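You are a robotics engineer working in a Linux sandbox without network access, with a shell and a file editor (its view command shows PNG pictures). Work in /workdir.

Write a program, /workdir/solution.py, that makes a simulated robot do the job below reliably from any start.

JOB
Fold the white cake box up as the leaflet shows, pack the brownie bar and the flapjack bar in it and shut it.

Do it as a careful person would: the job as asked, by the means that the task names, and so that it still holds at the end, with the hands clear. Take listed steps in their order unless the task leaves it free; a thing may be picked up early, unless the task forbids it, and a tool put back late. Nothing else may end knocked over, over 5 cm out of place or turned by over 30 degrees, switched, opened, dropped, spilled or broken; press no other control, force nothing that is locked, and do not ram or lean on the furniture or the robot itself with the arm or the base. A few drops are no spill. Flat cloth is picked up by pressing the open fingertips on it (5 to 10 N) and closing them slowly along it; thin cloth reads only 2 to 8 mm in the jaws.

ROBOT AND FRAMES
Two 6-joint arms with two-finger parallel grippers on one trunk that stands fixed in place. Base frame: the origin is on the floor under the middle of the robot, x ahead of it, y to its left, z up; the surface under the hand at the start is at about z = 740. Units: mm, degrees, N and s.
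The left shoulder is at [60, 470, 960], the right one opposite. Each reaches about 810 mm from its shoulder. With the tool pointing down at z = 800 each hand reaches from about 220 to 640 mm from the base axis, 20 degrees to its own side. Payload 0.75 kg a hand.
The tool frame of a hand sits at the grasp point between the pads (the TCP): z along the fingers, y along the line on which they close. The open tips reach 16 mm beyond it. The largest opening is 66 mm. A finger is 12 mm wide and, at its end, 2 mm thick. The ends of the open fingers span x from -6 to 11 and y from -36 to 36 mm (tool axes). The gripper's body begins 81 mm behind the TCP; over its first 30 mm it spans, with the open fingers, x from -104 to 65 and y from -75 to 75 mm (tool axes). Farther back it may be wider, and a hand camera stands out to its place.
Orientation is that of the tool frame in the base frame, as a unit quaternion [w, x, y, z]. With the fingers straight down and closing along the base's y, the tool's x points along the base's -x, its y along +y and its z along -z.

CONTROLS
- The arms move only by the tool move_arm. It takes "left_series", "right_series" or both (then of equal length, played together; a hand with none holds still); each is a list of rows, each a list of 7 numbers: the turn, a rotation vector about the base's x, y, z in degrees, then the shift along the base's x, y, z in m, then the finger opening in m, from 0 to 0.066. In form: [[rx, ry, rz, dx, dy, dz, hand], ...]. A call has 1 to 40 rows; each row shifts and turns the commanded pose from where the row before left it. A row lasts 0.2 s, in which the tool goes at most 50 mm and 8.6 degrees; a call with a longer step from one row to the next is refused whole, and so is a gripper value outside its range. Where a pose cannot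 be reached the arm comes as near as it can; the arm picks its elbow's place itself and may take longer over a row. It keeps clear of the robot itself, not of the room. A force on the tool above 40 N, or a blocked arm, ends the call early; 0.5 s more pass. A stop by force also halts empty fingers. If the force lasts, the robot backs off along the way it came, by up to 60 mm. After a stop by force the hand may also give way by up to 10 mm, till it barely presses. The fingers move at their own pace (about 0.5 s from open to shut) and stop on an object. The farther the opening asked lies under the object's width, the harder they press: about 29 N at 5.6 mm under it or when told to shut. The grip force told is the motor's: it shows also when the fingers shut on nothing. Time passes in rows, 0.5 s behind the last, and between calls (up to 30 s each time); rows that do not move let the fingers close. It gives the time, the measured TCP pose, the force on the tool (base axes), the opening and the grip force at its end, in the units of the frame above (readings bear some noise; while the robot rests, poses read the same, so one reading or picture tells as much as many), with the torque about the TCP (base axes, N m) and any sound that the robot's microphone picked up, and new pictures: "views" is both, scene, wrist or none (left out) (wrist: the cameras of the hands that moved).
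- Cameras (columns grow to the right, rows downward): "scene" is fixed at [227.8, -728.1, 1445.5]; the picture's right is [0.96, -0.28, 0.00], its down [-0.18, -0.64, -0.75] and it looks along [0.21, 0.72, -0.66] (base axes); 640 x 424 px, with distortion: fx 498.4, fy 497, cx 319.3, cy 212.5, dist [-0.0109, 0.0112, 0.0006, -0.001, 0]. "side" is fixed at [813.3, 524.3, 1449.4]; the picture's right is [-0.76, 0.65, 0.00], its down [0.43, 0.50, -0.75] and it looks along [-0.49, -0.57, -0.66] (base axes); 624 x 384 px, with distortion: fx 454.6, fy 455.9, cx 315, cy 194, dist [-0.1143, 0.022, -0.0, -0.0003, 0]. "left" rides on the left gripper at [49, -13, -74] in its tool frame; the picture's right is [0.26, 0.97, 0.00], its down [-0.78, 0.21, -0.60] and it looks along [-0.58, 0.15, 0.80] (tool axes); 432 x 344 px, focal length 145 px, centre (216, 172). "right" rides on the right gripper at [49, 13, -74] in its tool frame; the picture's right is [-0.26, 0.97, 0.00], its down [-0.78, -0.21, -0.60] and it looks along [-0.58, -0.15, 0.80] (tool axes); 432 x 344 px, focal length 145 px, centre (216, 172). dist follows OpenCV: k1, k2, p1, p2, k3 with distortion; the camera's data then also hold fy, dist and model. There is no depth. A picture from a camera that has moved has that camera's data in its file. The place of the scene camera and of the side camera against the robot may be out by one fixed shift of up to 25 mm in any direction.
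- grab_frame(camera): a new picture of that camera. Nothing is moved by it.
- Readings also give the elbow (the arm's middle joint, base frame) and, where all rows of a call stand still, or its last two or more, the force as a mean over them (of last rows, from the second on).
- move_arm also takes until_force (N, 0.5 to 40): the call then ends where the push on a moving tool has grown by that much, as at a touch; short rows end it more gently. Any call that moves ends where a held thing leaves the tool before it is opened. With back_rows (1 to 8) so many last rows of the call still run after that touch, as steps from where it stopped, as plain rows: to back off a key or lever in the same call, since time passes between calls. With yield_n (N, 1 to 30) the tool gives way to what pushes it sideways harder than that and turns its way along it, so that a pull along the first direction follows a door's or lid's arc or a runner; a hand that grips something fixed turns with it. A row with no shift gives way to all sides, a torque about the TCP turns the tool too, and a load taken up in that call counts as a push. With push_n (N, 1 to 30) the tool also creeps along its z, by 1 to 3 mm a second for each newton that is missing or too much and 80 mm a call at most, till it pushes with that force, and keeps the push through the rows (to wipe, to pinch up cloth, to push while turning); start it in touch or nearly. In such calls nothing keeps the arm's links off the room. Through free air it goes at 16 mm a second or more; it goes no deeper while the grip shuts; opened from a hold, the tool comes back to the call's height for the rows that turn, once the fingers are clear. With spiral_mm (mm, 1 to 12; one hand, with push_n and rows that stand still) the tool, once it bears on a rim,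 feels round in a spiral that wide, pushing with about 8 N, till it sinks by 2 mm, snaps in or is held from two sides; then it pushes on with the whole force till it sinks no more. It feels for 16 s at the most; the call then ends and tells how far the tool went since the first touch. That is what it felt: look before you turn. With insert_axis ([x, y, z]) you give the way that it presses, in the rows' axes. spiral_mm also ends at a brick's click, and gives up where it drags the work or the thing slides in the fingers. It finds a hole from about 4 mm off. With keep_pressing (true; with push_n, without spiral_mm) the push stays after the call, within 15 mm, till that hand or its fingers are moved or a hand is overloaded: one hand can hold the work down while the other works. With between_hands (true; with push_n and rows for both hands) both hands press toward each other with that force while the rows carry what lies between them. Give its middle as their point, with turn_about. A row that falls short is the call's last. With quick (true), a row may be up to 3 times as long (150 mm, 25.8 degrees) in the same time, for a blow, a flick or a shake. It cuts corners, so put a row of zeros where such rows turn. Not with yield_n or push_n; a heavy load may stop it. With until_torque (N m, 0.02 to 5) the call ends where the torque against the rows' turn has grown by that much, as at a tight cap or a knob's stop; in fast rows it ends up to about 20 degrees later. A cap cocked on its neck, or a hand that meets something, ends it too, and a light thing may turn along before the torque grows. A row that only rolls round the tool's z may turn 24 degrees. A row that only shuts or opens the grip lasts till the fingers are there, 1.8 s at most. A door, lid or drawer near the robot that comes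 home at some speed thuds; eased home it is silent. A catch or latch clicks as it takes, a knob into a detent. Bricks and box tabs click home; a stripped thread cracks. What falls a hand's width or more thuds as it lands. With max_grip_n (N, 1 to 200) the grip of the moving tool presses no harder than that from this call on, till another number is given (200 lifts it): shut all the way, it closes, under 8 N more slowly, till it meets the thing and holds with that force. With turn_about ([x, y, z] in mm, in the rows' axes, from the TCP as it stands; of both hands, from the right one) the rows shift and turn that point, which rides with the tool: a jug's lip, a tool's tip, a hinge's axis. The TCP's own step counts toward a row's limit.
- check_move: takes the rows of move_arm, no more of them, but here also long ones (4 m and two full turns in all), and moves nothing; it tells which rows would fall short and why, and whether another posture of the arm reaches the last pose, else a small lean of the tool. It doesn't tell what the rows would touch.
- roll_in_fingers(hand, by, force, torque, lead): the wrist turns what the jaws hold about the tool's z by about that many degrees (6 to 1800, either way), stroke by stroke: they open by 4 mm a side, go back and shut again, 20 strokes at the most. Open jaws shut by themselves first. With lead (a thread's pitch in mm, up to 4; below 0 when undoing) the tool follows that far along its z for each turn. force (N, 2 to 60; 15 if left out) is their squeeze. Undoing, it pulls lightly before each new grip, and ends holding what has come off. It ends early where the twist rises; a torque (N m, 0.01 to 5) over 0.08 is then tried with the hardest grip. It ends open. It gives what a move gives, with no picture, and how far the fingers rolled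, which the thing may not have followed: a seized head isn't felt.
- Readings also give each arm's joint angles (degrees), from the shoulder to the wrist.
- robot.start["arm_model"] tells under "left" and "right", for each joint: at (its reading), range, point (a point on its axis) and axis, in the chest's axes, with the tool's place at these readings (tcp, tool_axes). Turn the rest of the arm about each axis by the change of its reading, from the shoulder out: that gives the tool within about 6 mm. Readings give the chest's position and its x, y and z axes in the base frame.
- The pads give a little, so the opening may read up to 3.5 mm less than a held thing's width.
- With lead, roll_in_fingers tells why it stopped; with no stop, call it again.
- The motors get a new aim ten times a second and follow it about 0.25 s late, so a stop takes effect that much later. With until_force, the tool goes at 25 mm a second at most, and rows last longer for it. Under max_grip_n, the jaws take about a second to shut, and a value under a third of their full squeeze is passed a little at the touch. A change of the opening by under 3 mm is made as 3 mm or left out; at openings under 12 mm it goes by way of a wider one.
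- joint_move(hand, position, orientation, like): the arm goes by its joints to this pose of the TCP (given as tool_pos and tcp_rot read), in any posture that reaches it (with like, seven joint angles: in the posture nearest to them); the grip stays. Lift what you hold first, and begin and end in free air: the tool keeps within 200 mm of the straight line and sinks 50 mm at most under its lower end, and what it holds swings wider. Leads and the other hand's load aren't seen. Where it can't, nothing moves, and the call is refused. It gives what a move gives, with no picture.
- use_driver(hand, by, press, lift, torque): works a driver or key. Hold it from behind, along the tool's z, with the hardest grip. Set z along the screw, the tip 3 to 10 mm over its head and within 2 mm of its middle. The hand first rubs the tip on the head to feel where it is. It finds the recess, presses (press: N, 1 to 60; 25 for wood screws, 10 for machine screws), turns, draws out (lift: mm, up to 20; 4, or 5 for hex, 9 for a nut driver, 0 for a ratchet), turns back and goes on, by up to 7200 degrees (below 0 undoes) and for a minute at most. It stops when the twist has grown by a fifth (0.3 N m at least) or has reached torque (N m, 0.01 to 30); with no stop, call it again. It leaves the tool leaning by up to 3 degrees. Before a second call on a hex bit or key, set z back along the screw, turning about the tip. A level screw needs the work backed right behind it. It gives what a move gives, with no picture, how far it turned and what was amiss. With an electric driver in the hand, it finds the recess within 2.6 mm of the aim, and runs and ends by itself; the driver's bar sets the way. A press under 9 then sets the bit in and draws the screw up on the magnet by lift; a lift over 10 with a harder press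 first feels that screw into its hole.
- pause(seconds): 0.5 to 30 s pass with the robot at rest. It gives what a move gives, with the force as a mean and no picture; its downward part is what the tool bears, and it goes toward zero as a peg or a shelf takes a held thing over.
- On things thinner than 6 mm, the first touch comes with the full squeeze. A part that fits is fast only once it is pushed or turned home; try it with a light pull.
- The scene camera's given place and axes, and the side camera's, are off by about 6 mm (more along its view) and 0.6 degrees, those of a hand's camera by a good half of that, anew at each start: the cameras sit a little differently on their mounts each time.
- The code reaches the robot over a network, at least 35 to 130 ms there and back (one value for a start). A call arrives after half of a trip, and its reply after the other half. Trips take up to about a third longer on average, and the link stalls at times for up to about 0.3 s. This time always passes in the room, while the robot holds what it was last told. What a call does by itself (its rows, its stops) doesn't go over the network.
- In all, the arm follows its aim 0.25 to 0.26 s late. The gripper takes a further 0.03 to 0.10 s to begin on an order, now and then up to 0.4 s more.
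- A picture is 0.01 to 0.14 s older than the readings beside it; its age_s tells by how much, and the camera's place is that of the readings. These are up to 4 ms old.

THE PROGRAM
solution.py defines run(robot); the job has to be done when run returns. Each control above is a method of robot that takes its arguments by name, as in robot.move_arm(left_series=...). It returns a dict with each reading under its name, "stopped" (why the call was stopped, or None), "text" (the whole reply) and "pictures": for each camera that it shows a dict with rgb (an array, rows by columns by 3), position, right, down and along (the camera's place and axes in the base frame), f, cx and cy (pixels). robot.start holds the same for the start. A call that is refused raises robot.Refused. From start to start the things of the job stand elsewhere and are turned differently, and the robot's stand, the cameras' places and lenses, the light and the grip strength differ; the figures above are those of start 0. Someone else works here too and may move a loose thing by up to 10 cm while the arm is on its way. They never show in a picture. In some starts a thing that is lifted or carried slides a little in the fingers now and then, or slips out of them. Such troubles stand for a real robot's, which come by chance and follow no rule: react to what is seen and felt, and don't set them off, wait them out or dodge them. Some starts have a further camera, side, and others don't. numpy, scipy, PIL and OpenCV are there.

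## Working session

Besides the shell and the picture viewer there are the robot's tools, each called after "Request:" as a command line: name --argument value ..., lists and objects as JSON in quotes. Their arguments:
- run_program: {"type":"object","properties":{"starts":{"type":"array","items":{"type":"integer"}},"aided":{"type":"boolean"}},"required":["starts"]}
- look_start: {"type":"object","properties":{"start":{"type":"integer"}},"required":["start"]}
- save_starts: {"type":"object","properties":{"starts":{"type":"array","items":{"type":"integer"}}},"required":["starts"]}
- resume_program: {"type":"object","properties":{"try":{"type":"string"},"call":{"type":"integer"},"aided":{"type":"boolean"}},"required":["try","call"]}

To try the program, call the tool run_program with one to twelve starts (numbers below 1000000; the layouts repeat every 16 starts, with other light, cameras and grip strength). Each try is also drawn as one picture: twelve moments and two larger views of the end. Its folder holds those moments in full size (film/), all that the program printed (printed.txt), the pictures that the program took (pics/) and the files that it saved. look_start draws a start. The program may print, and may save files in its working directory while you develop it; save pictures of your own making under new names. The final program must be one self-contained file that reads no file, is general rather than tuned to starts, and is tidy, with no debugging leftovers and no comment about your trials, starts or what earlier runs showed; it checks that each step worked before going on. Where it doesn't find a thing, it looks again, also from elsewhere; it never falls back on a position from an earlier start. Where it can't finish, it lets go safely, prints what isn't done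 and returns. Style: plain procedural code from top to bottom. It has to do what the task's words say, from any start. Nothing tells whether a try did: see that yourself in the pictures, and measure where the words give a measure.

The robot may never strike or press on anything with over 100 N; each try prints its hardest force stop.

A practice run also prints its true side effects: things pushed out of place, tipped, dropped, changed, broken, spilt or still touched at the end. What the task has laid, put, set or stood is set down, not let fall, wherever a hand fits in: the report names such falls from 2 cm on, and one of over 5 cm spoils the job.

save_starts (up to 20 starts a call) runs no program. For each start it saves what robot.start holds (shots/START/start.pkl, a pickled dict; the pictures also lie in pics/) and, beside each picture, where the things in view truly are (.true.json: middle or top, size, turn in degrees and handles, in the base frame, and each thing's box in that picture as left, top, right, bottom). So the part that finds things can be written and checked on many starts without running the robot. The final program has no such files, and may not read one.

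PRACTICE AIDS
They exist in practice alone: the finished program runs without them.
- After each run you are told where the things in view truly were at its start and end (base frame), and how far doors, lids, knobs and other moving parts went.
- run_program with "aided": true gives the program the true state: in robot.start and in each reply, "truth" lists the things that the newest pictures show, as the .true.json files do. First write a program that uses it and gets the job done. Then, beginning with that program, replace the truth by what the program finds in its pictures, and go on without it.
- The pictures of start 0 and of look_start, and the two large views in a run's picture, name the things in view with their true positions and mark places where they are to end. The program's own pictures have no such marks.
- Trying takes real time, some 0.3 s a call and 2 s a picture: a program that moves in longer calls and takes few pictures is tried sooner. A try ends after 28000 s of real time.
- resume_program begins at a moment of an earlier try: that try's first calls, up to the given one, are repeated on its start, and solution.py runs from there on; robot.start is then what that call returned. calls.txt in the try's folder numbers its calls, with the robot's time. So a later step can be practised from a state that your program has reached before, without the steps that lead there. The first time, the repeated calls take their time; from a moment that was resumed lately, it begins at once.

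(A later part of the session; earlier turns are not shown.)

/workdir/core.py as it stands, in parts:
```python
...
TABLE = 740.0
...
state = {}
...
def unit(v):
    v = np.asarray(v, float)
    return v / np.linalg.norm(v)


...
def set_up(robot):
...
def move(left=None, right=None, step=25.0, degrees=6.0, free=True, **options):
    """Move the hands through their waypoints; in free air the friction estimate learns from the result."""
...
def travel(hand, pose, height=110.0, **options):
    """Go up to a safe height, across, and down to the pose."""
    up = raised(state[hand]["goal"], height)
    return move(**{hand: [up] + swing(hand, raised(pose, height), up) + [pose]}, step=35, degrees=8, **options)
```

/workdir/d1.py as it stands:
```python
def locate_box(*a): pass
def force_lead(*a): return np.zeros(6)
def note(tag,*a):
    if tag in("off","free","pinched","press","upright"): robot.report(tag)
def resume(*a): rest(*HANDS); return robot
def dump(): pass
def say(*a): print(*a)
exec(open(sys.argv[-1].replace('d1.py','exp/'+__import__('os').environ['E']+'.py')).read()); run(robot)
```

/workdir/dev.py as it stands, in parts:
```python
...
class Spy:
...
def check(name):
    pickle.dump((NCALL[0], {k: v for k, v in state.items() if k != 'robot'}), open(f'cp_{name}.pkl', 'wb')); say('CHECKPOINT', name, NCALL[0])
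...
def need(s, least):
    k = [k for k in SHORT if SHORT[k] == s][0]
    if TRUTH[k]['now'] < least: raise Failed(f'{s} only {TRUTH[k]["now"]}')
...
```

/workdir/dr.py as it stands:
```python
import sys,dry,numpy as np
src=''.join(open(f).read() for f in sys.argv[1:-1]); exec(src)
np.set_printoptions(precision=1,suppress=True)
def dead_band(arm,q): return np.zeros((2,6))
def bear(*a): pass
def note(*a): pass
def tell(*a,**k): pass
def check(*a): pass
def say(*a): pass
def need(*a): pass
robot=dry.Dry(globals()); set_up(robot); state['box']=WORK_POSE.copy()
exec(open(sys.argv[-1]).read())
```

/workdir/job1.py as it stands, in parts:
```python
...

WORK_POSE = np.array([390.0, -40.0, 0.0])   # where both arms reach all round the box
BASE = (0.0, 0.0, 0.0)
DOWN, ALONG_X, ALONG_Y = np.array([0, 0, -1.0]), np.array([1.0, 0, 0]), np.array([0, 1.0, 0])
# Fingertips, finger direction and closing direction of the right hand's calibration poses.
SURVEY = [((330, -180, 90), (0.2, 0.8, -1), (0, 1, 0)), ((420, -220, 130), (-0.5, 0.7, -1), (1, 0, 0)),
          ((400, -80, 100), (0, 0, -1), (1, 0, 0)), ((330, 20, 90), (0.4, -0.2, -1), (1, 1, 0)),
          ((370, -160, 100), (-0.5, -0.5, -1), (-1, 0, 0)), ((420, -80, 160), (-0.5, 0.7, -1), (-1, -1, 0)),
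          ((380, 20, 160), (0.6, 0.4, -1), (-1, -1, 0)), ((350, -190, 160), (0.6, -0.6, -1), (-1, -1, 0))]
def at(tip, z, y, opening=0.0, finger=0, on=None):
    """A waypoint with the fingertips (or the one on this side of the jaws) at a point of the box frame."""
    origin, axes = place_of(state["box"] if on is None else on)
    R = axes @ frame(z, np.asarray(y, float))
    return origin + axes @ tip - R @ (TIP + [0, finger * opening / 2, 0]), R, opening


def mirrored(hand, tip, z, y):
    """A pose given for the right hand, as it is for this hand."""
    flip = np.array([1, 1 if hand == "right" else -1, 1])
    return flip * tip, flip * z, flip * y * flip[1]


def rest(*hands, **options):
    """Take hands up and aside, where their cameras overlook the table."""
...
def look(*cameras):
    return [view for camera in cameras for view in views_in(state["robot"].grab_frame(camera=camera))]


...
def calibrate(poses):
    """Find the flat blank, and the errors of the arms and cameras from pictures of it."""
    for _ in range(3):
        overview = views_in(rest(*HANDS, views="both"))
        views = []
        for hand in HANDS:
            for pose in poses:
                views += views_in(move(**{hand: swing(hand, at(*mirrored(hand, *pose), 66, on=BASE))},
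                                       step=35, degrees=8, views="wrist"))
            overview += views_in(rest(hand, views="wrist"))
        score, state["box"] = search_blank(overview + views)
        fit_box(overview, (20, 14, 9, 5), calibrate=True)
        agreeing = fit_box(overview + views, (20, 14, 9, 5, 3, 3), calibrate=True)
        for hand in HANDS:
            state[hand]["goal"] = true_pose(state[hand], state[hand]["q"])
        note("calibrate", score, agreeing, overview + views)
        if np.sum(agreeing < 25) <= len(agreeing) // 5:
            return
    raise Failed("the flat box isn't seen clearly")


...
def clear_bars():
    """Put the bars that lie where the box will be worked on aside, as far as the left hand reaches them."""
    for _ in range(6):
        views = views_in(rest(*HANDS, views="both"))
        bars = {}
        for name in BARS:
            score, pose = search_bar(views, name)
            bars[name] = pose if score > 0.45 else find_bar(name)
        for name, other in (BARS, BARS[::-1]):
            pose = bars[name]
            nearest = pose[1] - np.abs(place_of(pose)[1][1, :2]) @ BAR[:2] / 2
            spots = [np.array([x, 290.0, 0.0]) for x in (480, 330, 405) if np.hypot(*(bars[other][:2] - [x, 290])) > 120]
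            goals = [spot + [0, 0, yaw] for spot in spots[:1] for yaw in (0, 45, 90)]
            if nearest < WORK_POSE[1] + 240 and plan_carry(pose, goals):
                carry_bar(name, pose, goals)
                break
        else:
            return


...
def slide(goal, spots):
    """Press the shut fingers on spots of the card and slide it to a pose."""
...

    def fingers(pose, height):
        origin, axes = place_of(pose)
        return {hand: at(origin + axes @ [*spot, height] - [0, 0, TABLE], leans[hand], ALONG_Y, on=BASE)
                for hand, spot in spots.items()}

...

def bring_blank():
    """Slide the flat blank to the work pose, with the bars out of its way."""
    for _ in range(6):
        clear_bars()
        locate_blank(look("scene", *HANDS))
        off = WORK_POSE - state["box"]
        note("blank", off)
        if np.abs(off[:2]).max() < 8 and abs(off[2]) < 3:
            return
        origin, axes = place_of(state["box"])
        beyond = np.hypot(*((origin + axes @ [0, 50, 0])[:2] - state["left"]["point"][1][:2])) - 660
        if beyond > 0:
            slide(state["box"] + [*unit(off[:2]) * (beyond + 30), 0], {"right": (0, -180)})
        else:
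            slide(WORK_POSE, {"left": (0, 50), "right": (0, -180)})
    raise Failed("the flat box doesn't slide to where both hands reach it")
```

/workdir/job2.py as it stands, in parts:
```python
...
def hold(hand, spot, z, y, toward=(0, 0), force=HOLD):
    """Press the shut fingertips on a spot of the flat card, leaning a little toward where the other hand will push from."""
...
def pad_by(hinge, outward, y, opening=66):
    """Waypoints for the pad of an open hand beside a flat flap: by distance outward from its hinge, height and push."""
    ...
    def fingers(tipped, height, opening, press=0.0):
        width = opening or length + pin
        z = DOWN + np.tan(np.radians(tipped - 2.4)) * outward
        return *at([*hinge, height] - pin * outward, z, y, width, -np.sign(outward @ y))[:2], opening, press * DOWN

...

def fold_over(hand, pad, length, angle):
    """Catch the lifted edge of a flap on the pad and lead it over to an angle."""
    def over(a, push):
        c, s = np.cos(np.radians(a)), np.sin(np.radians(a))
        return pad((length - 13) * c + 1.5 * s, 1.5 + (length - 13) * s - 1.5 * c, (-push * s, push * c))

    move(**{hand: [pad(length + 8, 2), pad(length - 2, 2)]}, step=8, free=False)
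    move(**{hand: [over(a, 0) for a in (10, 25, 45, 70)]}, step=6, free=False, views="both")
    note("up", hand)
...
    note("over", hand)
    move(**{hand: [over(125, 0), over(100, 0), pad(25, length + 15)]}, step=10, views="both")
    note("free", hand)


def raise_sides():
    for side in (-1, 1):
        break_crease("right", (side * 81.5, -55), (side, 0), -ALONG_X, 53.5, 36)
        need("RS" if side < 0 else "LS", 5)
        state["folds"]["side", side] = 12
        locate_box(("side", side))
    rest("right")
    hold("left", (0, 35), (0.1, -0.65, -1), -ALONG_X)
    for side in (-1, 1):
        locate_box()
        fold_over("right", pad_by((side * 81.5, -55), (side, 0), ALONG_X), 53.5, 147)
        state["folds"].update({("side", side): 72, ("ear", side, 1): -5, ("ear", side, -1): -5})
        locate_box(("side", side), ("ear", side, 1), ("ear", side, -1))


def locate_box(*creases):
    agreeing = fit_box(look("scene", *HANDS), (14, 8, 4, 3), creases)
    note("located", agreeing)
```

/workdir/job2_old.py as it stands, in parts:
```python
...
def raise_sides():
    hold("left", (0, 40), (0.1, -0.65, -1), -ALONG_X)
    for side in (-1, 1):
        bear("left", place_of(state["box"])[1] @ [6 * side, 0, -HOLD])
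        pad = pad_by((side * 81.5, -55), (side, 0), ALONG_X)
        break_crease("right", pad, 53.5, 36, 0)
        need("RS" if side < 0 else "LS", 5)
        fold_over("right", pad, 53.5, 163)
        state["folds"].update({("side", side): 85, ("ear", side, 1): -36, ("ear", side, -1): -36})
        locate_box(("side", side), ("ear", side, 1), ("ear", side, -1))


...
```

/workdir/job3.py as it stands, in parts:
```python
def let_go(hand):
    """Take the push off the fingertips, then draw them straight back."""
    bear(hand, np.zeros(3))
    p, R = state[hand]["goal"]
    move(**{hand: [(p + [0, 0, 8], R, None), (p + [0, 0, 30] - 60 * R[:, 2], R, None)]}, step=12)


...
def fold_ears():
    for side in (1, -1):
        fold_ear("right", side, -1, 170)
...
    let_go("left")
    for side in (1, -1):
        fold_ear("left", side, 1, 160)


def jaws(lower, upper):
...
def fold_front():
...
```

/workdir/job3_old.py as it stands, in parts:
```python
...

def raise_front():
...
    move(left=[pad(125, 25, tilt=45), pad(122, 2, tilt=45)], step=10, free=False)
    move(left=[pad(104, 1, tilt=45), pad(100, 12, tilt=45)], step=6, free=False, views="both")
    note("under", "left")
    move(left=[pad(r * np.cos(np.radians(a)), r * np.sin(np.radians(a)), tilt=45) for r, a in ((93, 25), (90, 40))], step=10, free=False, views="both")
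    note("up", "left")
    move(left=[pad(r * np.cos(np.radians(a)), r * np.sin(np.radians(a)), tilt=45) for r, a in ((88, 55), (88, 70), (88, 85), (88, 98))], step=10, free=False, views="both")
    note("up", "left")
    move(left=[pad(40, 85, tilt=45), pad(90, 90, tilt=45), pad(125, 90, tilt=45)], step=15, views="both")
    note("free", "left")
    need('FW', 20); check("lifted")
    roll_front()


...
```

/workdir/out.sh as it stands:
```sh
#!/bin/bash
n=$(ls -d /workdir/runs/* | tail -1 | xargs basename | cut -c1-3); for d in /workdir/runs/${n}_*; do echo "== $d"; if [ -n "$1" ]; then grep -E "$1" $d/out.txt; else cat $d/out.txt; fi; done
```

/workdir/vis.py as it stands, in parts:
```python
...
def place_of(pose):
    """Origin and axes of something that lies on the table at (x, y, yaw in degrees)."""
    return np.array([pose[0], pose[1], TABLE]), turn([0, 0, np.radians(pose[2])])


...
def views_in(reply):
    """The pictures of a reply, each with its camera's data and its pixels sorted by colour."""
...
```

```bash
cd /workdir; ./out.sh
```

```text
== /workdir/runs/034_start13
#91 pinned R tip=[-106.9  -55.1    1.1] miss=[-0.1 -0.1  0.4] F=[ 5. 10. 28.] w=63 
#92 edge R tip=[-105.3  -55.2    1.2] miss=[-0.1 -0.2  0.5] F=[-7. -7. 22.] w=58 
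#93 tipped R tip=[-101.2  -55.6   18.2] miss=[-0.9 -0.6 -0.3] F=[-9. -8. 21.] w=54 dbox [-2.6  2.   0.7] RS=38
#95 off R tip=[-107.   -54.3   70.9] miss=[0.3 0.7 2. ] F=[11. 14. -4.] w=66 dbox [-0.6  2.   0.7] RS=14
#98 located [195  97  90] [392.1 -43.   -2.6] RS=14 | true dbox [-1.1  2.   0.6] 
#104 pinned R tip=[106.5 -56.9   1.1] miss=[-0.2 -1.9  0.4] F=[-6. -6. 27.] w=62 
#105 edge R tip=[105.5 -56.9   1.1] miss=[ 0.3 -1.9  0.3] F=[10.  8. 13.] w=59 
#106 tipped R tip=[ 92.6 -58.3  11.3] miss=[-7.7 -3.3 -7.1] F=[-1.  2.  9.] w=30 dbox [1.9 0.  0.6] LS=7
#108 off R tip=[107.3 -55.4  67.8] miss=[-0.  -0.4 -1. ] F=[-16. -16.   1.] w=66 dbox [-2.1 -1.   0.6] 
#111 located [220  81  61] [391.3 -45.7  -1.9] RS=14 LS=8 | true dbox [-1.3  1.7 -0.1] 
#116 touch L tip=[ 1.  33.5  5.9] miss=[ 1.  -1.5  3.9] F=[-7.  7.  9.] w=0 
#117 press L tip=[ 0.3 33.9  5.6] miss=[0. 0. 0.] F=[ 10. -12.  19.] w=0 
#120 located [196  44 145] [391.9 -47.4  -2. ] RS=14 LS=8 | true dbox [-0.9  1.4 -0. ] 
#123 up R tip=[-67.3 -53.   40.5] miss=[-3.4  2.  -1.4] F=[ -6.  -3. -11.] w=66 dbox [-0.9  2.4 -0. ] RS=69
#124 over R tip=[-17.4 -51.8  29.5] miss=[-1.9  3.2  1.8] F=[-16. -12.  10.] w=66 dbox [-0.9  2.4 -0. ] RS=141 RFE=-11 RBE=-11
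#125 free R tip=[-71.8 -54.5  73. ] miss=[1.8 0.5 1.6] F=[ 9. 12. -6.] w=66 dbox [-0.9  2.4 -0. ] RS=71 RFE=-0 RBE=-0
#128 located [94 25 77] [391.9 -46.4  -1.8] RS=72 LS=8 RFE=-5 RBE=-3 | true dbox [-0.9  1.4 -0.2] 
#131 located [95 23 77] [391.9 -46.3  -1.8] RS=72 LS=8 RFE=-5 RBE=-3 | true dbox [-0.9  1.3 -0.2] 
#133 up R tip=[ 62.5 -53.5  43.7] miss=[-1.4  1.5  1.8] F=[19. 17. -4.] w=66 dbox [-5.9  1.3 -2.2] 
#134 over R tip=[  7.7 -54.4  22.4] miss=[-7.7  0.6 -5.3] F=[14. 14. -5.] w=66 dbox [-5.9  1.3 -2.2] 
#135 free R tip=[ 75.1 -55.6  71.5] miss=[ 1.5 -0.6  0.1] F=[-19. -15.   0.] w=66 dbox [-5.9  1.3 -2.2] 
#138 located [133   1  75] [388.  -46.3  -4.2] RS=72 LS=65 RFE=-5 LFE=-5 RBE=-3 LBE=-6 | true dbox [-2.   1.3  0.2] 
CHECKPOINT sides 138
#142 located [127   3  41] [387.9 -46.3  -4.2] RS=72 LS=65 RFE=-5 LFE=-5 RBE=-3 LBE=-6 | true dbox [-1.9  1.3  0.2] 
#143 beside R tip=[ 103.8 -124.8   18.2] miss=[1.7 2.4 3.2] F=[-12.  -6.   5.] w=0 
#144 square R tip=[ 73.8 -82.   34.2] miss=[-0.2 -0.1 -0.2] F=[-11.  -8.   5.] w=52 dbox [-1.9  2.3  0.2] 
#145 pinched R tip=[ 85.  -44.7  20.2] miss=[0.4 0.7 0.9] F=[-11.  -8.   4.] w=6 dbox [-1.9  2.3  0.2] 
#150 located [104   6   7] [387.8 -46.4  -4.2] RS=72 LS=65 RFE=-5 LFE=-5 RBE=-3 LBE=89 | true dbox [-1.8  2.4  0.2] 
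#151 beside R tip=[ -98.3 -135.1   13.8] miss=[ 0.8 -7.9 -1.2] F=[-10. -24.  14.] w=0 
#152 square R tip=[-74.4 -75.5  33. ] miss=[-2.5  6.3  3.7] F=[-6. -9.  5.] w=56 dbox [-0.8  4.4 -1.8] RS=70 RBE=102
#153 pinched R tip=[-83.4 -37.9  23.4] miss=[-0.1  7.5  5.1] F=[-2. -7.  6.] w=10 dbox [-0.8  4.4 -1.8] RS=81 RBE=172
#157 touch R tip=[  1.7 -42.4   5.8] miss=[1.7 2.6 3.8] F=[-7. -8.  8.] w=0 
#158 press R tip=[  1.7 -42.4   5.4] miss=[0. 0. 0.] F=[11.  1. 21.] w=0 
#164 located [153  23   5] [388.1 -43.4  -5.9] RS=72 LS=65 RFE=-5 LFE=-5 RBE=89 LBE=89 | true dbox [-1.1  1.4 -0.1] RS=70 RBE=92
#165 beside L tip=[103.4 127.6  16.3] miss=[2.2 0.4 1.3] F=[-15.   7.   5.] w=0 
#166 square L tip=[74.1 83.3 34.2] miss=[-0.1  1.4 -0.6] F=[-12.   9.   6.] w=52 dbox [-2.1  2.4 -0.1] 
#167 pinched L tip=[81.4 47.5 23.1] miss=[-1.6  0.   0.6] F=[-16.  11.   5.] w=17 dbox [-2.1  2.4 -0.1] 
#172 located [124  31   4] [387.5 -43.5  -6.1] RS=69 LS=65 RFE=-5 LFE=83 RBE=89 LBE=89 | true dbox [-1.5  2.5  0.1] 
#173 beside L tip=[-101.7  132.2   11.1] miss=[-0.5  5.  -3.9] F=[-7.  9.  7.] w=0 
#174 square L tip=[-73.8  80.2  31.9] miss=[-1.7 -1.7  2. ] F=[-7.  8.  4.] w=56 dbox [-1.5  1.5  0.1] RFE=102
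#175 pinched L tip=[-83.2  45.4  24.1] miss=[-1.7 -2.   3.3] F=[-5.  9.  6.] w=17 dbox [-1.5  1.5  0.1] RS=78 RFE=165
CHECKPOINT ears 176
#179 located [121  31   3] [386.9 -43.3  -6. ] RS=69 LS=65 RFE=83 LFE=83 RBE=89 LBE=89 | true dbox [-0.9  2.3  0. ] RS=68 RFE=84
#185 pinned L tip=[ -2.7 172.    1.3] miss=[-2.7 -0.5  0.5] F=[ 1.  1. 29.] w=58 
#186 edge L tip=[ -2.4 170.4   1.1] miss=[-2.4 -0.6  0.2] F=[-10.   6.  26.] w=55 
#187 tipped L tip=[ -2.4 164.4  18.1] miss=[-2.4 -2.   0.7] F=[-12.  15.  25.] w=53 dbox [-1.9  2.3  0. ] WT=11 IW=28
#189 off L tip=[  0.  174.4  68.9] miss=[ 0.  -0.7 -0. ] F=[ 13. -15.  -4.] w=66 dbox [-1.9  2.3  0. ] WT=0 IW=8
#192 located [149  12   6] [386.6 -43.   -6.2] RS=69 LS=65 RFE=83 LFE=83 RBE=89 LBE=89 | true dbox [-1.6  2.   0.2] 
#194 up L tip=[  2.  129.1  47.7] miss=[2.  5.1 0.6] F=[-12.  15.   3.] w=66 dbox [-1.6  1.   0.2] FW=3 WT=14 IW=55
#195 over L tip=[-1.2 66.  10.1] miss=[-1.2  3.9 -5.3] F=[-14.  18.   6.] w=66 dbox [-1.6  1.   0.2] FW=-0 WT=22 IW=154
#196 free L tip=[  1.2 131.8  77.4] miss=[ 1.2 -0.   0.5] F=[ 13. -12.  -5.] w=66 dbox [-1.6  1.   0.2] WT=8 IW=82
CHECKPOINT creased 196
#198 held L tip=[  0.8 149.6  43.3] miss=[ 0.8  1.5 -0.2] F=[-5.  4.  6.] w=2 dbox [-0.6  1.  -0.8] WT=5 IW=80
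#199 lifted L tip=[  0.7 112.4  72. ] miss=[ 0.7  8.2 -1.8] F=[-20.  24.   2.] w=4 dbox [-0.6  1.  -0.8] LFE=1 FW=35 WT=9 IW=76
#200 free L tip=[ -1.2 126.9  99.5] miss=[-1.2 -0.7  0.6] F=[ 0.  1. -7.] w=40 dbox [-0.6  1.  -0.8] FW=13 WT=7 IW=78
CHECKPOINT lifted 200
#202 under L tip=[  0.3 105.9  38.1] miss=[ 0.3  1.2 -1.9] F=[11. -6. -9.] w=66 dbox [-0.6  1.  -0.8] FW=23
#203 half L tip=[ 1.  97.4 61.1] miss=[ 1.   5.2 -4.5] F=[-1.  2.  2.] w=66 dbox [-0.6  1.  -0.8] FW=51
#204 upright L tip=[ 1.  73.2 68.3] miss=[ 1.   4.  -1.2] F=[-2.  5. -8.] w=66 dbox [-0.6  1.  -0.8] RFE=100 FW=84 WT=6 IW=74
#205 roll L tip=[ 1.2 68.1 58. ] miss=[1.2 0.1 4. ] F=[-11.  10.   5.] w=47 dbox [-0.6  1.  -0.8] RS=70 RFE=108 FW=92 WT=6 IW=70
#206 roll L tip=[ 1.3 63.2 58.7] miss=[ 1.3 -4.3 10.7] F=[-14.  11.   9.] w=43 dbox [-0.6  1.  -0.8] RS=73 RFE=118 FW=97 WT=7
#207 roll L tip=[ 1.7 60.4 61.3] miss=[ 1.7 -9.1 25.3] F=[-18.  16.  18.] w=37 dbox [-0.6  1.  -0.8] RS=75 RFE=121 WT=12 IW=67
#208 roll L tip=[ 3.4 62.2 59. ] miss=[  3.4 -12.8  33.5] F=[-19.  16.  23.] w=26 dbox [-0.6  1.  -0.8] RFE=144 FW=101 WT=11 IW=72
#209 roll L tip=[ 4.8 66.3 59.5] miss=[  4.8 -14.7  38.5] F=[  6. -12.  17.] w=14 dbox [-0.6  1.  -0.8] RS=72 RFE=149 FW=103 WT=9
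#211 pinch L tip=[ 5.6 67.3 59.5] miss=[  5.6 -13.7  38.5] F=[ 2. -8. 15.] w=0 dbox [-0.6  1.  -0.8] RS=68 RFE=154 FW=105 WT=11
#213 open L tip=[ 5.7 65.1 63.5] miss=[  5.7 -15.9  42.5] F=[-3.  3.  1.] w=30 dbox [-0.6  1.  -0.8] RS=66 RFE=128 FW=93 WT=9 IW=74
CHECKPOINT front 213
```

```bash
cd /workdir; grep -l "RS=16\|LS=16" runs/*/out.txt; for f in $(grep -l "RS=16\|LS=16" runs/*/out.txt); do cat $f | cut -c1-170; sed -n '/^def run/,$p' $(dirname $f)/solution.py; done
```

```text
runs/020_start13/out.txt
#92 touch L tip=[ 1.2 24.   5.9] miss=[ 1.2 -1.   3.9] F=[-7.  8.  8.] w=0 
#93 press L tip=[ 1.1 23.9  5.4] miss=[0. 0. 0.] F=[ 19. -21.  22.] w=0 
#96 in R tip=[-103.8  -55.2    1.8] miss=[-2.7 -0.2  0.2] F=[-14. -11.  10.] w=66 
#97 arc R tip=[-92.9 -56.1  31. ] miss=[-0.5 -1.1 -2.3] F=[-13.  -1.  -7.] w=66 dbox [-1.6  2.   0.7] RS=33
#98 off R tip=[-108.5  -53.8   40.2] miss=[1.6 1.2 1.5] F=[ 7. 12. -7.] w=66 dbox [-1.6  2.   0.7] RS=11
#101 over 135 R tip=[-24.2 -54.7  32.7] miss=[-3.9  0.3 -1.2] F=[-12.  -9.   4.] w=66 dbox [-1.6  2.   0.7] RS=132
#102 over 145 R tip=[-19.9 -54.5  28.9] miss=[-4.1  0.5  0.4] F=[-16. -12.   9.] w=66 dbox [-1.6  2.   0.7] RS=139 RFE=-8 RBE=-8
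#103 over 155 R tip=[-17.9 -54.6  26.1] miss=[-5.6  0.4  3.6] F=[-16. -13.  15.] w=66 dbox [-1.6  2.   0.7] RS=145 RFE=-21 RBE=-21
#104 over 165 R tip=[-15.1 -54.3  22.7] miss=[-5.2  0.7  6.7] F=[-16. -14.  20.] w=66 dbox [-1.6  2.   0.7] RS=151 RFE=-42 RBE=-42
#105 over 170 R tip=[-12.5 -54.6  17.3] miss=[-3.3  0.4  4.7] F=[-14. -14.  20.] w=66 dbox [-1.6  2.   0.7] RS=161 RFE=-76 RBE=-76
#106 free R tip=[-73.9 -55.1  73.7] miss=[-0.3 -0.1  2.5] F=[ 9. 13. -5.] w=66 dbox [-1.6  3.   0.7] RS=86 RFE=-36 RBE=-36
#108 later dbox [-2.6  3.   0.7] RS=86 RFE=-36 RBE=-36
def run(robot):
    robot=resume(robot,'013_start13/cp_cal.pkl')
    try:
        hold("left", (0, 25), (0.1, -0.65, -1), -ALONG_X)
        side=-1
        bear("left", place_of(state["box"])[1] @ [6 * side, 0, -HOLD])
        pad = pad_by((side * 81.5, -55), (side, 0), ALONG_X)
        break_crease("right", pad, 53.5)
        length=53.5; hand='right'
        move(**{hand: [pad(length + 8, 2), pad(length - 2, 2)]}, step=8, free=False)
        arc = [pad((length - 12) * np.cos(a), 2 + (length - 12) * np.sin(a)) for a in np.radians([10, 25, 45, 70])]
        move(**{hand: arc+[pad(-12,38)]}, step=6, free=False)
        for a,f in((135,3),(145,4),(155,5),(165,6),(170,8)):
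            a=np.radians(a); move(right=pad(40*np.cos(a),3+40*np.sin(a),(-f*np.sin(a),f*np.cos(a))),step=5,free=False,views='both'); note('over %.0f'%np.degrees(a),'right')
        move(**{hand: [pad(-25,30),pad(0, length - 10), pad(25, length + 15)]}, step=10, views="both"); note('free','right')
        robot.pause(seconds=10); tell('later',pic=True)
    except Failed as e: say('FAILED',e)
    finally: dump()
```

```bash
cd /workdir; python3 - <<'E'
s=open('job1.py').read()
s=s.replace('WORK_POSE = np.array([390.0, -40.0, 0.0])   # where both arms reach all round the box','''SIDES_POSE = np.array([390.0, -100.0, 0.0])     # where the box lies while each part of it is folded
FRONT_POSE = np.array([390.0, -20.0, 0.0])''')
s=s.replace('WORK_POSE[1] + 240','FRONT_POSE[1] + 240').replace('WORK_POSE','SIDES_POSE')
a=s.index('    def fingers(pose, height):'); b=s.index('def bring_blank')
s=s[:a]+'''    def fingers(pose, height, force=(0, 0, 0)):
        origin, axes = place_of(pose)
        return {hand: (*at(origin + axes @ [*spot, height] - [0, 0, TABLE], leans[hand], ALONG_Y, on=BASE), force)
                for hand, spot in spots.items()}

    start = state["box"].copy()
    for hand, pose in fingers(start, 30).items():
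        travel(hand, pose)
    locate_blank(look(*spots))
    if np.abs(state["box"] - start).max() > 10:
        return
    start = state["box"].copy()
    move(**fingers(start, 12), step=8)
    move(**fingers(start, 2), step=5, free=False)
    count = int(max(np.linalg.norm((goal - start)[:2]) / 12, abs(goal[2] - start[2]) / 4)) + 1
    drag = 4 * unit([*(goal - start)[:2], 1])
    path = [fingers(start + (goal - start) * i / count, 2, drag * (i > 0) + 10 * DOWN) for i in range(count + 1)]
    move(**{hand: [poses[hand] for poses in path + [fingers(goal, 3), fingers(goal, 12)]] for hand in spots}, free=False)
    note("slid", *spots)
    state["box"] = goal.copy()
    locate_blank(views_in(move(**fingers(goal, 70), step=15, views="both")))


'''+s[b:]
s=s.replace('abs(off[:2]).max() < 8 and','abs(off[:2]).max() < 10 and')
s=s.replace('''SURVEY = [((330, -180, 90)''','''SURVEY = [((330, -180, 90)''')
s=s.replace('at(*mirrored(hand, *pose), 66, on=BASE)','at(*mirrored(hand, *pose), 66, on=(0, -30, 0))')
open('job1.py','w').write(s)
s=open('job2.py').read()
s=s.replace('(length - 13)','(length - 9)')
s=s.replace('''    move(**{hand: [over(105, 2), over(125, 4), over(angle, 6)]}, step=5, free=False, views="both")''','''    move(**{hand: [over(105, 2), over(125, 4), over(140, 6), over(150, push), over(angle, push)]}, step=4, free=False, views="both")''').replace('def fold_over(hand, pad, length, angle):','def fold_over(hand, pad, length, angle, push=4.0):')
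s=s.replace('[over(125, 0), over(100, 0),','[over(150, 0), over(125, 0), over(100, 0),').replace('pad(length + 8, 2), pad(length - 2, 2)','pad(length + 8, 1), pad(length - 2, 1)')
s=s.replace('53.5, 147)','53.5, 166, 14)').replace('("side", side): 72, ("ear", side, 1): -5, ("ear", side, -1): -5','("side", side): 85, ("ear", side, 1): -36, ("ear", side, -1): -36')
s=s.replace('''        locate_box(("side", side), ("ear", side, 1), ("ear", side, -1))''','''        locate_box(("side", side), ("ear", side, 1), ("ear", side, -1))
        need("RS" if side < 0 else "LS", 78)''').replace('53.5, 36)','53.5, 40)')
open('job2.py','w').write(s)
s=open('job3.py').read()
s=s.replace('''    hold("right", (0, -45), (0, 0.65, -1), ALONG_X, toward=(0, 0.5))
    let_go("left")
''','''    let_go("left")
    slide(FRONT_POSE, {"left": (0, 35), "right": (0, -200)})
    rest("left")
    hold("right", (0, -45), (0, 0.65, -1), ALONG_X, toward=(0, 0.5))
''')
s+='''

def raise_front():
    pad = pad_by((0, 86.7), (0, 1), ALONG_Y, 52)
    move(left=[pad(125, 25, tilt=45), pad(122, 2, tilt=45)], step=10, free=False)
    move(left=[pad(104, 1, tilt=45), pad(100, 12, tilt=45)], step=6, free=False, views="both")
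    note("under", "left")
    arc = ((93, 25), (90, 40), (88, 55), (88, 70), (88, 85), (88, 98))
    move(left=[pad(r * np.cos(np.radians(a)), r * np.sin(np.radians(a)), tilt=45) for r, a in arc], step=10, free=False, views="both")
    note("up", "left")
    move(left=[pad(40, 85, tilt=45), pad(90, 90, tilt=45), pad(125, 90, tilt=45)], step=15, views="both")
    note("free", "left")
'''
open('job3.py','w').write(s)
E
sed -i 's/WORK_POSE/SIDES_POSE/' dr.py
cat > exp/e22.py <<'E'
def run(robot):
    robot=Spy(robot); set_up(robot)
    try:
        calibrate(SURVEY[::2]); bring_blank(); calibrate(SURVEY); check('cal')
        raise_sides(); check('sides'); fold_ears(); check('ears')
    except Failed as e: say('FAILED',e)
    finally: dump()
E
cat > exp/d.py <<'E'
def locate_blank(*a): pass
def run(robot):
    resume(); raise_sides(); fold_ears(); fold_front()
E
E=d python3 dr.py core.py vis.py job1.py job2.py job3.py d1.py; ./mk.sh core.py vis.py job1.py job2.py job3.py dev.py exp/e22.py
```

```text
off                          t=18 hands 159 plate 13 leaf 135 table 53 extra 999 q3>71 |q4|<24 q5>37 |q6|<60 F 30 [ 20.  20. -11.]
off                          t=31 hands 284 plate 53 leaf 8 table 53 extra 999 q3>60 |q4|<64 q5>30 |q6|<55 F 43 [ 35.  24. -10.]
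press                        t=41 hands 190 plate 111 leaf 76 table 36 extra 999 q3>72 |q4|<33 q5>28 |q6|<129 F 32 [-18.  21.  16.]
free                         t=60 hands 21 plate 6 leaf 112 table 83 extra 999 q3>99 |q4|<8 q5>34 |q6|<153 F 25 [-18. -16.   8.]
free                         t=77 hands 22 plate 68 leaf 5 table 83 extra 999 q3>59 |q4|<5 q5>47 |q6|<145 F 46 [-38. -24.  10.]
pinched                      t=89 hands 79 plate 183 leaf 10 table 36 extra 999 q3>69 |q4|<61 q5>42 |q6|<125 F 29 [ 27.   4. -12.]
pinched                      t=103 hands 92 plate 20 leaf 49 table 30 extra 999 q3>96 |q4|<94 q5>30 |q6|<73 F 27 [ 20.  12. -13.]
press                        t=136 hands 97 plate 43 leaf 103 table 38 extra 999 q3>73 |q4|<92 q5>11 |q6|<124 F 35 [ 15. -29. -12.]
pinched                      t=151 hands 106 plate 183 leaf 10 table 36 extra 999 q3>75 |q4|<60 q5>39 |q6|<90 F 36 [-27.  21.  12.]
pinched                      t=165 hands 106 plate 20 leaf 50 table 30 extra 999 q3>78 |q4|<99 q5>24 |q6|<90 F 35 [ 26. -20. -12.]
off                          t=182 hands 80 plate 44 leaf 96 table 41 extra 999 q3>59 |q4|<82 q5>24 |q6|<74 F 46 [ 28. -35. -11.]
free                         t=197 hands 34 plate 135 leaf 105 table 83 extra 999 q3>69 |q4|<9 q5>44 |q6|<51 F 37 [-22.  29.   7.]
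free                         t=206 hands 66 plate 141 leaf 127 table 121 extra 999 q3>63 |q4|<10 q5>46 |q6|<54 F 28 [ 20. -17.  -8.]
upright                      t=216 hands 91 plate 134 leaf 90 table 44 extra 999 q3>87 |q4|<98 q5>36 |q6|<51 F 25 [-17.  14.  13.]
```

Request:
run_program --starts '[13,3]' --aided true

```text
start 13: the program ran to its end; ended at 328 s after 159 calls; force stops 0; side effects: none; picture: runs/035_start13/film.png
truly, at the start (base frame, mm): white cake box middle [364.0, -102.0, 742.0], turned 156.0 degrees; brownie bar middle [355.0, 180.0, 749.0], turned 138.0 degrees; white cake box inside top [363.0, -104.0, 743.0], turned 156.0 degrees; flapjack bar middle [493.0, 163.0, 749.0], turned 89.0 degrees; white cake box back wall middle [318.0, -206.0, 742.0], turned to -0.0 degrees (shut 90.0, open 0.0); white cake box right side middle [264.0, -59.0, 742.0], turned to 0.0 degrees (shut 90.0, open 0.0); white cake box right back ear middle [220.0, -162.0, 742.0], turned to 0.0 degrees (shut 90.0, open 0.0); white cake box left side middle [463.0, -146.0, 742.0], turned to -0.0 degrees (shut 90.0, open 0.0); white cake box front wall middle [409.0, 2.0, 742.0], turned to -0.0 degrees (shut 90.0, open 0.0); white cake box left back ear middle [418.0, -249.0, 742.0], turned to 0.0 degrees (shut 90.0, open 0.0); white cake box right front ear middle [310.0, 44.0, 742.0], turned to -0.0 degrees (shut 90.0, open 0.0); white cake box wall top middle [421.0, 29.0, 742.0], turned to 0.0 degrees (shut 90.0, open 0.0); white cake box lid middle [275.0, -305.0, 741.0], turned to 0.0 degrees (shut 90.0, open 0.0); white cake box left front ear middle [508.0, -42.0, 742.0], turned to 0.0 degrees (shut 90.0, open 0.0); white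 cake box right lid wing middle [184.0, -269.0, 742.0], turned to 0.0 degrees (shut 90.0, open 0.0); white cake box inner wall middle [433.0, 56.0, 742.0], turned to 0.0 degrees (shut 90.0, open 0.0)
truly, at the end (base frame, mm): white cake box middle [388.0, -102.0, 742.0], turned 177.0 degrees; brownie bar middle [473.0, 296.0, 749.0], turned 81.0 degrees; white cake box inside top [388.0, -104.0, 743.0], turned 177.0 degrees; flapjack bar middle [328.0, 292.0, 749.0], turned 89.0 degrees; white cake box left side middle [496.0, -108.0, 743.0], turned to 4.1 degrees (shut 90.0, open 0.0); white cake box left back ear middle [490.0, -220.0, 743.0], turned to 0.0 degrees (shut 90.0, open 0.0); white cake box back wall middle [382.0, -215.0, 741.0], turned to -0.0 degrees (shut 90.0, open 0.0); leaflet middle [663.0, -145.0, 873.0], turned -78.0 degrees; white cake box left front ear middle [502.0, 4.0, 743.0], turned to -0.0 degrees (shut 90.0, open 0.0); white cake box left lid wing middle [474.0, -332.0, 742.0], turned to 0.1 degrees (shut 90.0, open 0.0); white cake box front wall middle [394.0, 11.0, 742.0], turned to 0.1 degrees (shut 90.0, open 0.0); white cake box lid middle [376.0, -323.0, 741.0], turned to -0.0 degrees (shut 90.0, open 0.0); white cake box right side middle [281.0, -96.0, 749.0], turned to 17.4 degrees (shut 90.0, open 0.0); white cake box wall top middle [396.0, 41.0, 742.0], turned to -0.0 degrees (shut 90.0, open 0.0); white cake box right back ear middle [275.0, -209.0, 749.0], turned to 0.0 degrees (shut 90.0, open 0.0); white cake box inner wall middle [397.0, 70.0, 742.0], turned to -0.0 degrees (shut 90.0, open 0.0)
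truly, parts that move: white cake box back wall turns from 90 (shut) to 0 (open) degrees: -0 at the start, -0 to -0 on the way, -0 at the end; white cake box right side turns from 90 (shut) to 0 (open) degrees: 0 at the start, 0 to 43 on the way, 17.4 at the end; white cake box right back ear turns from 90 (shut) to 0 (open) degrees: 0 at the start, 0 to 0 on the way, 0 at the end; white cake box left side turns from 90 (shut) to 0 (open) degrees: -0 at the start, -0 to 4.1 on the way, 4.1 at the end; white cake box front wall turns from 90 (shut) to 0 (open) degrees: -0 at the start, -0 to 0.1 on the way, 0.1 at the end; white cake box left back ear turns from 90 (shut) to 0 (open) degrees: 0 at the start, 0 to 0 on the way, 0 at the end; white cake box right front ear turns from 90 (shut) to 0 (open) degrees: -0 at the start, -0 to -0 on the way, 0 at the end; white cake box wall top turns from 90 (shut) to 0 (open) degrees: 0 at the start, 0 to 0 on the way, -0 at the end

start 3: the program ran to its end; ended at 339 s after 150 calls; force stops 1, the hardest at 40 N; side effects: cake box is still touched; picture: runs/035_start3/film.png
truly, at the start (base frame, mm): white cake box middle [361.0, -89.0, 741.0], turned -163.0 degrees; brownie bar middle [331.0, 212.0, 749.0], turned 78.0 degrees; white cake box inside top [361.0, -91.0, 743.0], turned -163.0 degrees; flapjack bar middle [466.0, 150.0, 749.0], turned 61.0 degrees; white cake box back wall middle [393.0, -197.0, 741.0], turned to -0.0 degrees (shut 90.0, open 0.0); white cake box left back ear middle [497.0, -166.0, 741.0], turned to 0.0 degrees (shut 90.0, open 0.0); white cake box right back ear middle [290.0, -228.0, 741.0], turned to 0.0 degrees (shut 90.0, open 0.0); white cake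 box lid middle [424.0, -301.0, 741.0], turned to 0.0 degrees (shut 90.0, open 0.0); white cake box left side middle [464.0, -58.0, 741.0], turned to -0.0 degrees (shut 90.0, open 0.0); white cake box right side middle [257.0, -120.0, 741.0], turned to -0.0 degrees (shut 90.0, open 0.0); white cake box left lid wing middle [519.0, -276.0, 741.0], turned to 0.0 degrees (shut 90.0, open 0.0); white cake box right lid wing middle [332.0, -332.0, 741.0], turned to 0.0 degrees (shut 90.0, open 0.0); white cake box front wall middle [328.0, 20.0, 741.0], turned to -0.0 degrees (shut 90.0, open 0.0); white cake box left front ear middle [432.0, 50.0, 741.0], turned to -0.0 degrees (shut 90.0, open 0.0); white cake box right front ear middle [225.0, -12.0, 741.0], turned to -0.0 degrees (shut 90.0, open 0.0); white cake box inner wall middle [311.0, 76.0, 741.0], turned to -0.0 degrees (shut 90.0, open 0.0)
truly, at the end (base frame, mm): white cake box middle [403.0, -102.0, 742.0], turned -175.0 degrees; brownie bar middle [488.0, 286.0, 749.0], turned 90.0 degrees; white cake box inside top [403.0, -103.0, 743.0], turned -175.0 degrees; flapjack bar middle [343.0, 287.0, 749.0], turned 91.0 degrees; white cake box front wall middle [393.0, 11.0, 742.0], turned to 0.0 degrees (shut 90.0, open 0.0); white cake box right side middle [316.0, -109.0, 767.0], turned to 76.9 degrees (shut 90.0, open 0.0); white cake box right back ear middle [318.0, -221.0, 765.0], turned to -16.2 degrees (shut 90.0, open 0.0); white cake box wall top middle [391.0, 41.0, 742.0], turned to -0.0 degrees (shut 90.0, open 0.0); white cake box right front ear middle [298.0, 1.0, 765.0], turned to -16.2 degrees (shut 90.0, open 0.0); white cake box left side middle [510.0, -92.0, 748.0], turned to 14.6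 degrees (shut 90.0, open 0.0); white cake box inner wall middle [388.0, 70.0, 742.0], turned to -0.0 degrees (shut 90.0, open 0.0); white cake box left front ear middle [500.0, 20.0, 748.0], turned to 0.0 degrees (shut 90.0, open 0.0); white cake box back wall middle [413.0, -215.0, 741.0], turned to -0.0 degrees (shut 90.0, open 0.0); white cake box left back ear middle [520.0, -204.0, 748.0], turned to 0.0 degrees (shut 90.0, open 0.0); white cake box right lid wing middle [326.0, -334.0, 742.0], turned to 0.1 degrees (shut 90.0, open 0.0); white cake box lid middle [423.0, -322.0, 741.0], turned to 0.0 degrees (shut 90.0, open 0.0)
truly, parts that move: white cake box back wall turns from 90 (shut) to 0 (open) degrees: -0 at the start, -0 to 0.1 on the way, -0 at the end; white cake box left back ear turns from 90 (shut) to 0 (open) degrees: 0 at the start, 0 to 0 on the way, 0 at the end; white cake box right back ear turns from 90 (shut) to 0 (open) degrees: 0 at the start, -39.2 to 0 on the way, -16.2 at the end; white cake box lid turns from 90 (shut) to 0 (open) degrees: 0 at the start, -0.1 to 0 on the way, 0 at the end; white cake box left side turns from 90 (shut) to 0 (open) degrees: -0 at the start, -0 to 14.6 on the way, 14.6 at the end; white cake box right side turns from 90 (shut) to 0 (open) degrees: -0 at the start, -0 to 149.4 on the way, 76.9 at the end; white cake box left lid wing turns from 90 (shut) to 0 (open) degrees: 0 at the start, 0 to 0.1 on the way, 0.1 at the end; white cake box right lid wing turns from 90 (shut) to 0 (open) degrees: 0 at the start, 0 to 0.1 on the way, 0.1 at the end
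```

```bash
cd /workdir; ./out.sh | grep -v "^    [lr]" | cut -c1-175
```

```text
== /workdir/runs/035_start13
#11 calibrate dbox [-1.4  1.8 -0.4] 
    1.97 [181 115  86  90 118 132  78  41 114  75 114  86  43] [ 365.4 -103.8  -23.6]
#14 bar brownie 0.68 [357. 180. 136.] [357. 178. 136.] (0, 0)
#18 gripped 39.80
#18 set down 39.80
#23 bar brownie 0.67 [354. 181. 134.] [355. 179. 134.] (0, 0)
#27 gripped 41.50
#29 set down 40.50
#34 bar flapjack 0.70 [495. 162.  90.] [495. 162.  89.] (0, 0)
#37 gripped 44.90
#40 set down 44.50
#46 blank [24.4  3.6 23.6] dbox [-1.6  1.6 -0.4] 
#56 slid L tip=[-2.4 60.4  9.1] miss=[-3.6  1.5 -2.9] F=[11. -7. -8.] w=0 R tip=[  94.7 -149.7   13.4] miss=[1.2 2.1 1.4] F=[ 0.  2. -8.] w=0 
#64 blank [ 8.3 -1.5 14.1] dbox [-1.7  1.5  0.1] 
#74 slid L tip=[-6.  52.4  9.6] miss=[-2.6  3.4 -2.4] F=[ 12. -10.  -9.] w=0 R tip=[  52.9 -172.7   12.4] miss=[0.3 1.4 0.4] F=[ 0.  0. -8.] w=0 
#79 blank [ 2.1 -1.4  8.5] dbox [-1.9  1.6  0.5] 
#89 slid L tip=[-6.8 50.  10.5] miss=[-1.5  1.9 -1.5] F=[ 11. -12.  -9.] w=0 R tip=[  27.9 -179.4   11.8] miss=[-0.9  0.  -0.2] F=[-3. -2. -8.] w=0 
#94 blank [-1.7  1.2  4.3] dbox [-1.7  1.2  0.3] 
#104 slid L tip=[-4.1 55.8 10.6] miss=[ 1.3  5.3 -1.4] F=[ 4. -4. -8.] w=0 R tip=[  12.6 -179.4   10.3] miss=[ 0.6 -0.5 -1.7] F=[-3. -1. -9.] w=0 
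#109 blank [-1.6  1.1  3.1] dbox [-2.6  1.1  0.1] 
#119 slid L tip=[-3.9 54.8  9.8] miss=[ 0.3  4.2 -2.2] F=[  9. -12.  -8.] w=0 R tip=[   7.1 -179.    11.2] miss=[-1.1  0.1 -0.8] F=[-3. -0. -9.] w=0 
#124 blank [-1.3  1.5  2.8] dbox [-2.3  1.5 -0.2] 
#143 calibrate dbox [-1.5  1.4 -0.2] 
    2.59 [238 185  87  92 190 146  77  76  89  64 194 158  66  87 144 144 146 124   2  49 196] [ 390.5 -101.4   -2.8]
CHECKPOINT cal 143
#145 pinned R tip=[-106.7  -54.8    1.4] miss=[-0.   0.2  0.7] F=[ 5.  6. 29.] w=63 
#146 edge R tip=[-105.7  -54.4    1.3] miss=[-0.5  0.6  0.6] F=[-7. -7. 28.] w=58 
#147 tipped R tip=[-99.8 -54.2  19.8] miss=[-0.7  0.8 -0.3] F=[-11.  -7.  23.] w=54 dbox [-2.5  1.4 -0.2] RS=43
#149 off R tip=[-106.   -53.7   71.3] miss=[1.  1.3 1.3] F=[10. 11. -5.] w=66 dbox [ 0.5  2.4 -0.2] RS=17
#152 located [202  95  84] [ 392.1 -100.5   -2.8] RS=17 | true dbox [-1.1  1.5 -0.2] 
#155 pinned R tip=[107.1 -54.9   1.2] miss=[0.4 0.1 0.6] F=[19. 14. 26.] w=62 
#156 edge R tip=[105.4 -54.9   1.3] miss=[0.2 0.1 0.6] F=[ 7.  3. 23.] w=58 
#157 tipped R tip=[ 91.  -60.1  11.7] miss=[-8.1 -5.1 -8.4] F=[0. 3. 6.] w=26 dbox [ 0.9 -1.5 -0.2] LS=4
#159 off R tip=[107.4 -55.6  70.5] miss=[ 0.4 -0.6  0.5] F=[-14. -12.   1.] w=66 dbox [-4.1 -1.5 -0.2] 
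FAILED LS only 4.1
== /workdir/runs/035_start3
#11 calibrate dbox [ 5.1 -1.3  0.4] 
    2.39 [219 183  89  97 187 160  76  73 144 131 130 137  67] [355.9 -87.7  16.6]
#14 bar brownie 0.66 [327. 215.  80.] [326. 213.  80.] (0, 0)
#17 gripped 39.80
#17 set down 39.80
#22 bar brownie 0.66 [328. 214.  80.] [326. 212.  80.] (0, 0)
#25 gripped 42.20
#27 set down 39.00
#35 bar flapjack 0.69 [461. 152.  60.] [460. 152.  60.] (0, 0)
#39 gripped 44.20
#42 set down 44.20
#51 blank [ 34.3 -12.7 -16.6] dbox [ 5.3 -1.7  0.4] 
#58 slid L tip=[41.9 27.7 12.7] miss=[-1.5  1.3  0.7] F=[  4. -10. -10.] w=0 R tip=[ -17.8 -193.7   13.2] miss=[4.6 0.3 1.2] F=[  0.  -1. -10.] w=0 
#66 blank [ 7.8  0.4 -6.4] dbox [ 4.8 -1.6 -0.4] 
#73 slid L tip=[14.4 51.4 13.6] miss=[1.9 1.6 1.6] F=[  9. -13.  -8.] w=0 R tip=[ -12.4 -179.7   11.9] miss=[ 0.2 -0.9 -0.1] F=[ 13.   4. -10.] w=0 
#81 blank [ 4.8  0.5 -3.7] dbox [ 4.8 -1.5  0.3] 
#88 slid L tip=[ 7.4 49.4 11.8] miss=[-0.1 -0.8 -0.2] F=[ 10. -13. -10.] w=0 R tip=[  -9.3 -180.6   10.3] miss=[-2.7 -1.3 -1.7] F=[12.  5. -9.] w=0 
#96 blank [ 5.8  1.6 -2.4] dbox [ 4.8 -1.4 -0.4] 
#115 calibrate dbox [ 5.5 -1.5 -0.4] 
    2.74 [237 195  98  94 195 156  82  79  99  67 183 152  69 120 144 130 150 133 113  59 197] [ 383.5 -101.5    2.4]
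CHECKPOINT cal 115
#119 pinned R tip=[-107.8  -55.4    1.5] miss=[-1.1 -0.4  0.8] F=[ 4. 10. 29.] w=62 
#120 edge R tip=[-105.5  -55.9    1.5] miss=[-0.3 -0.9  0.7] F=[-7. -7. 24.] w=57 
#121 tipped R tip=[-98.8 -55.4  20.3] miss=[ 0.3 -0.4  0.2] F=[-10.  -8.  22.] w=54 dbox [ 5.5 -1.5  0.6] RS=43
#123 off R tip=[-107.8  -53.3   71.7] miss=[-0.8  1.7  1.8] F=[12. 12. -4.] w=66 dbox [ 6.5 -0.5 -0.4] RS=16
#126 located [195  97  88] [ 385.1 -100.5    2.5] RS=15 | true dbox [ 4.9 -1.5 -0.5] 
#129 pinned R tip=[106.7 -55.    0.9] miss=[-0.  -0.   0.2] F=[14. 10. 26.] w=63 
#130 edge R tip=[103.7 -55.8   1.4] miss=[-1.5 -0.8  0.6] F=[21. 14.  9.] w=59 
#131 tipped R tip=[ 93.1 -57.2  17.9] miss=[-5.9 -2.2 -2.2] F=[ 2.  6. 10.] w=46 dbox [ 5.9 -2.5 -0.5] LS=15
#133 off R tip=[106.9 -56.5  67.4] miss=[-0.  -1.5 -2.6] F=[-14. -11.   2.] w=66 dbox [ 5.9 -3.5 -0.5] 
#136 located [208  90  73] [ 385.2 -102.7    2. ] RS=15 LS=14 | true dbox [ 5.8 -1.3 -0. ] 
#139 touch L tip=[ 1.1 34.7  6. ] miss=[ 1.1 -0.3  4. ] F=[-6. 10.  8.] w=0 
#140 press L tip=[ 1.3 34.4  5.6] miss=[0. 0. 0.] F=[ 10. -15.  16.] w=0 
#143 located [210   9 161] [ 386.1 -103.9    2. ] RS=15 LS=14 | true dbox [ 5.9 -1.1 -0. ] 
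#145 up R tip=[-70.1 -52.5  41.4] miss=[-4.9  2.5 -4.2] F=[ -4.  -1. -13.] w=66 dbox [ 4.9 -1.1 -0. ] RS=67
  STOP 146 stopped in row 21 (right hand): the force on the tool passed its limit at 40 N (the readin
#146 over R tip=[-13.5 -51.7  25.9] miss=[0. 0. 0.] F=[-1. -1.  4.] w=66 dbox [ 4.9 -0.1 -0. ] RS=149 RFE=-39 RBE=-39
#147 free R tip=[-67.9 -50.   81.8] miss=[ 5.7  5.  10.5] F=[ 9. 11. -5.] w=66 dbox [16.9  1.9  3. ] RS=77 RFE=-16 RBE=-16
#150 located [193   8  85] [ 397.7 -100.5    5. ] RS=76 LS=14 RFE=-36 RBE=-36 | true dbox [ 5.3 -1.5 -0. ] 
FAILED RS only 76.9
```

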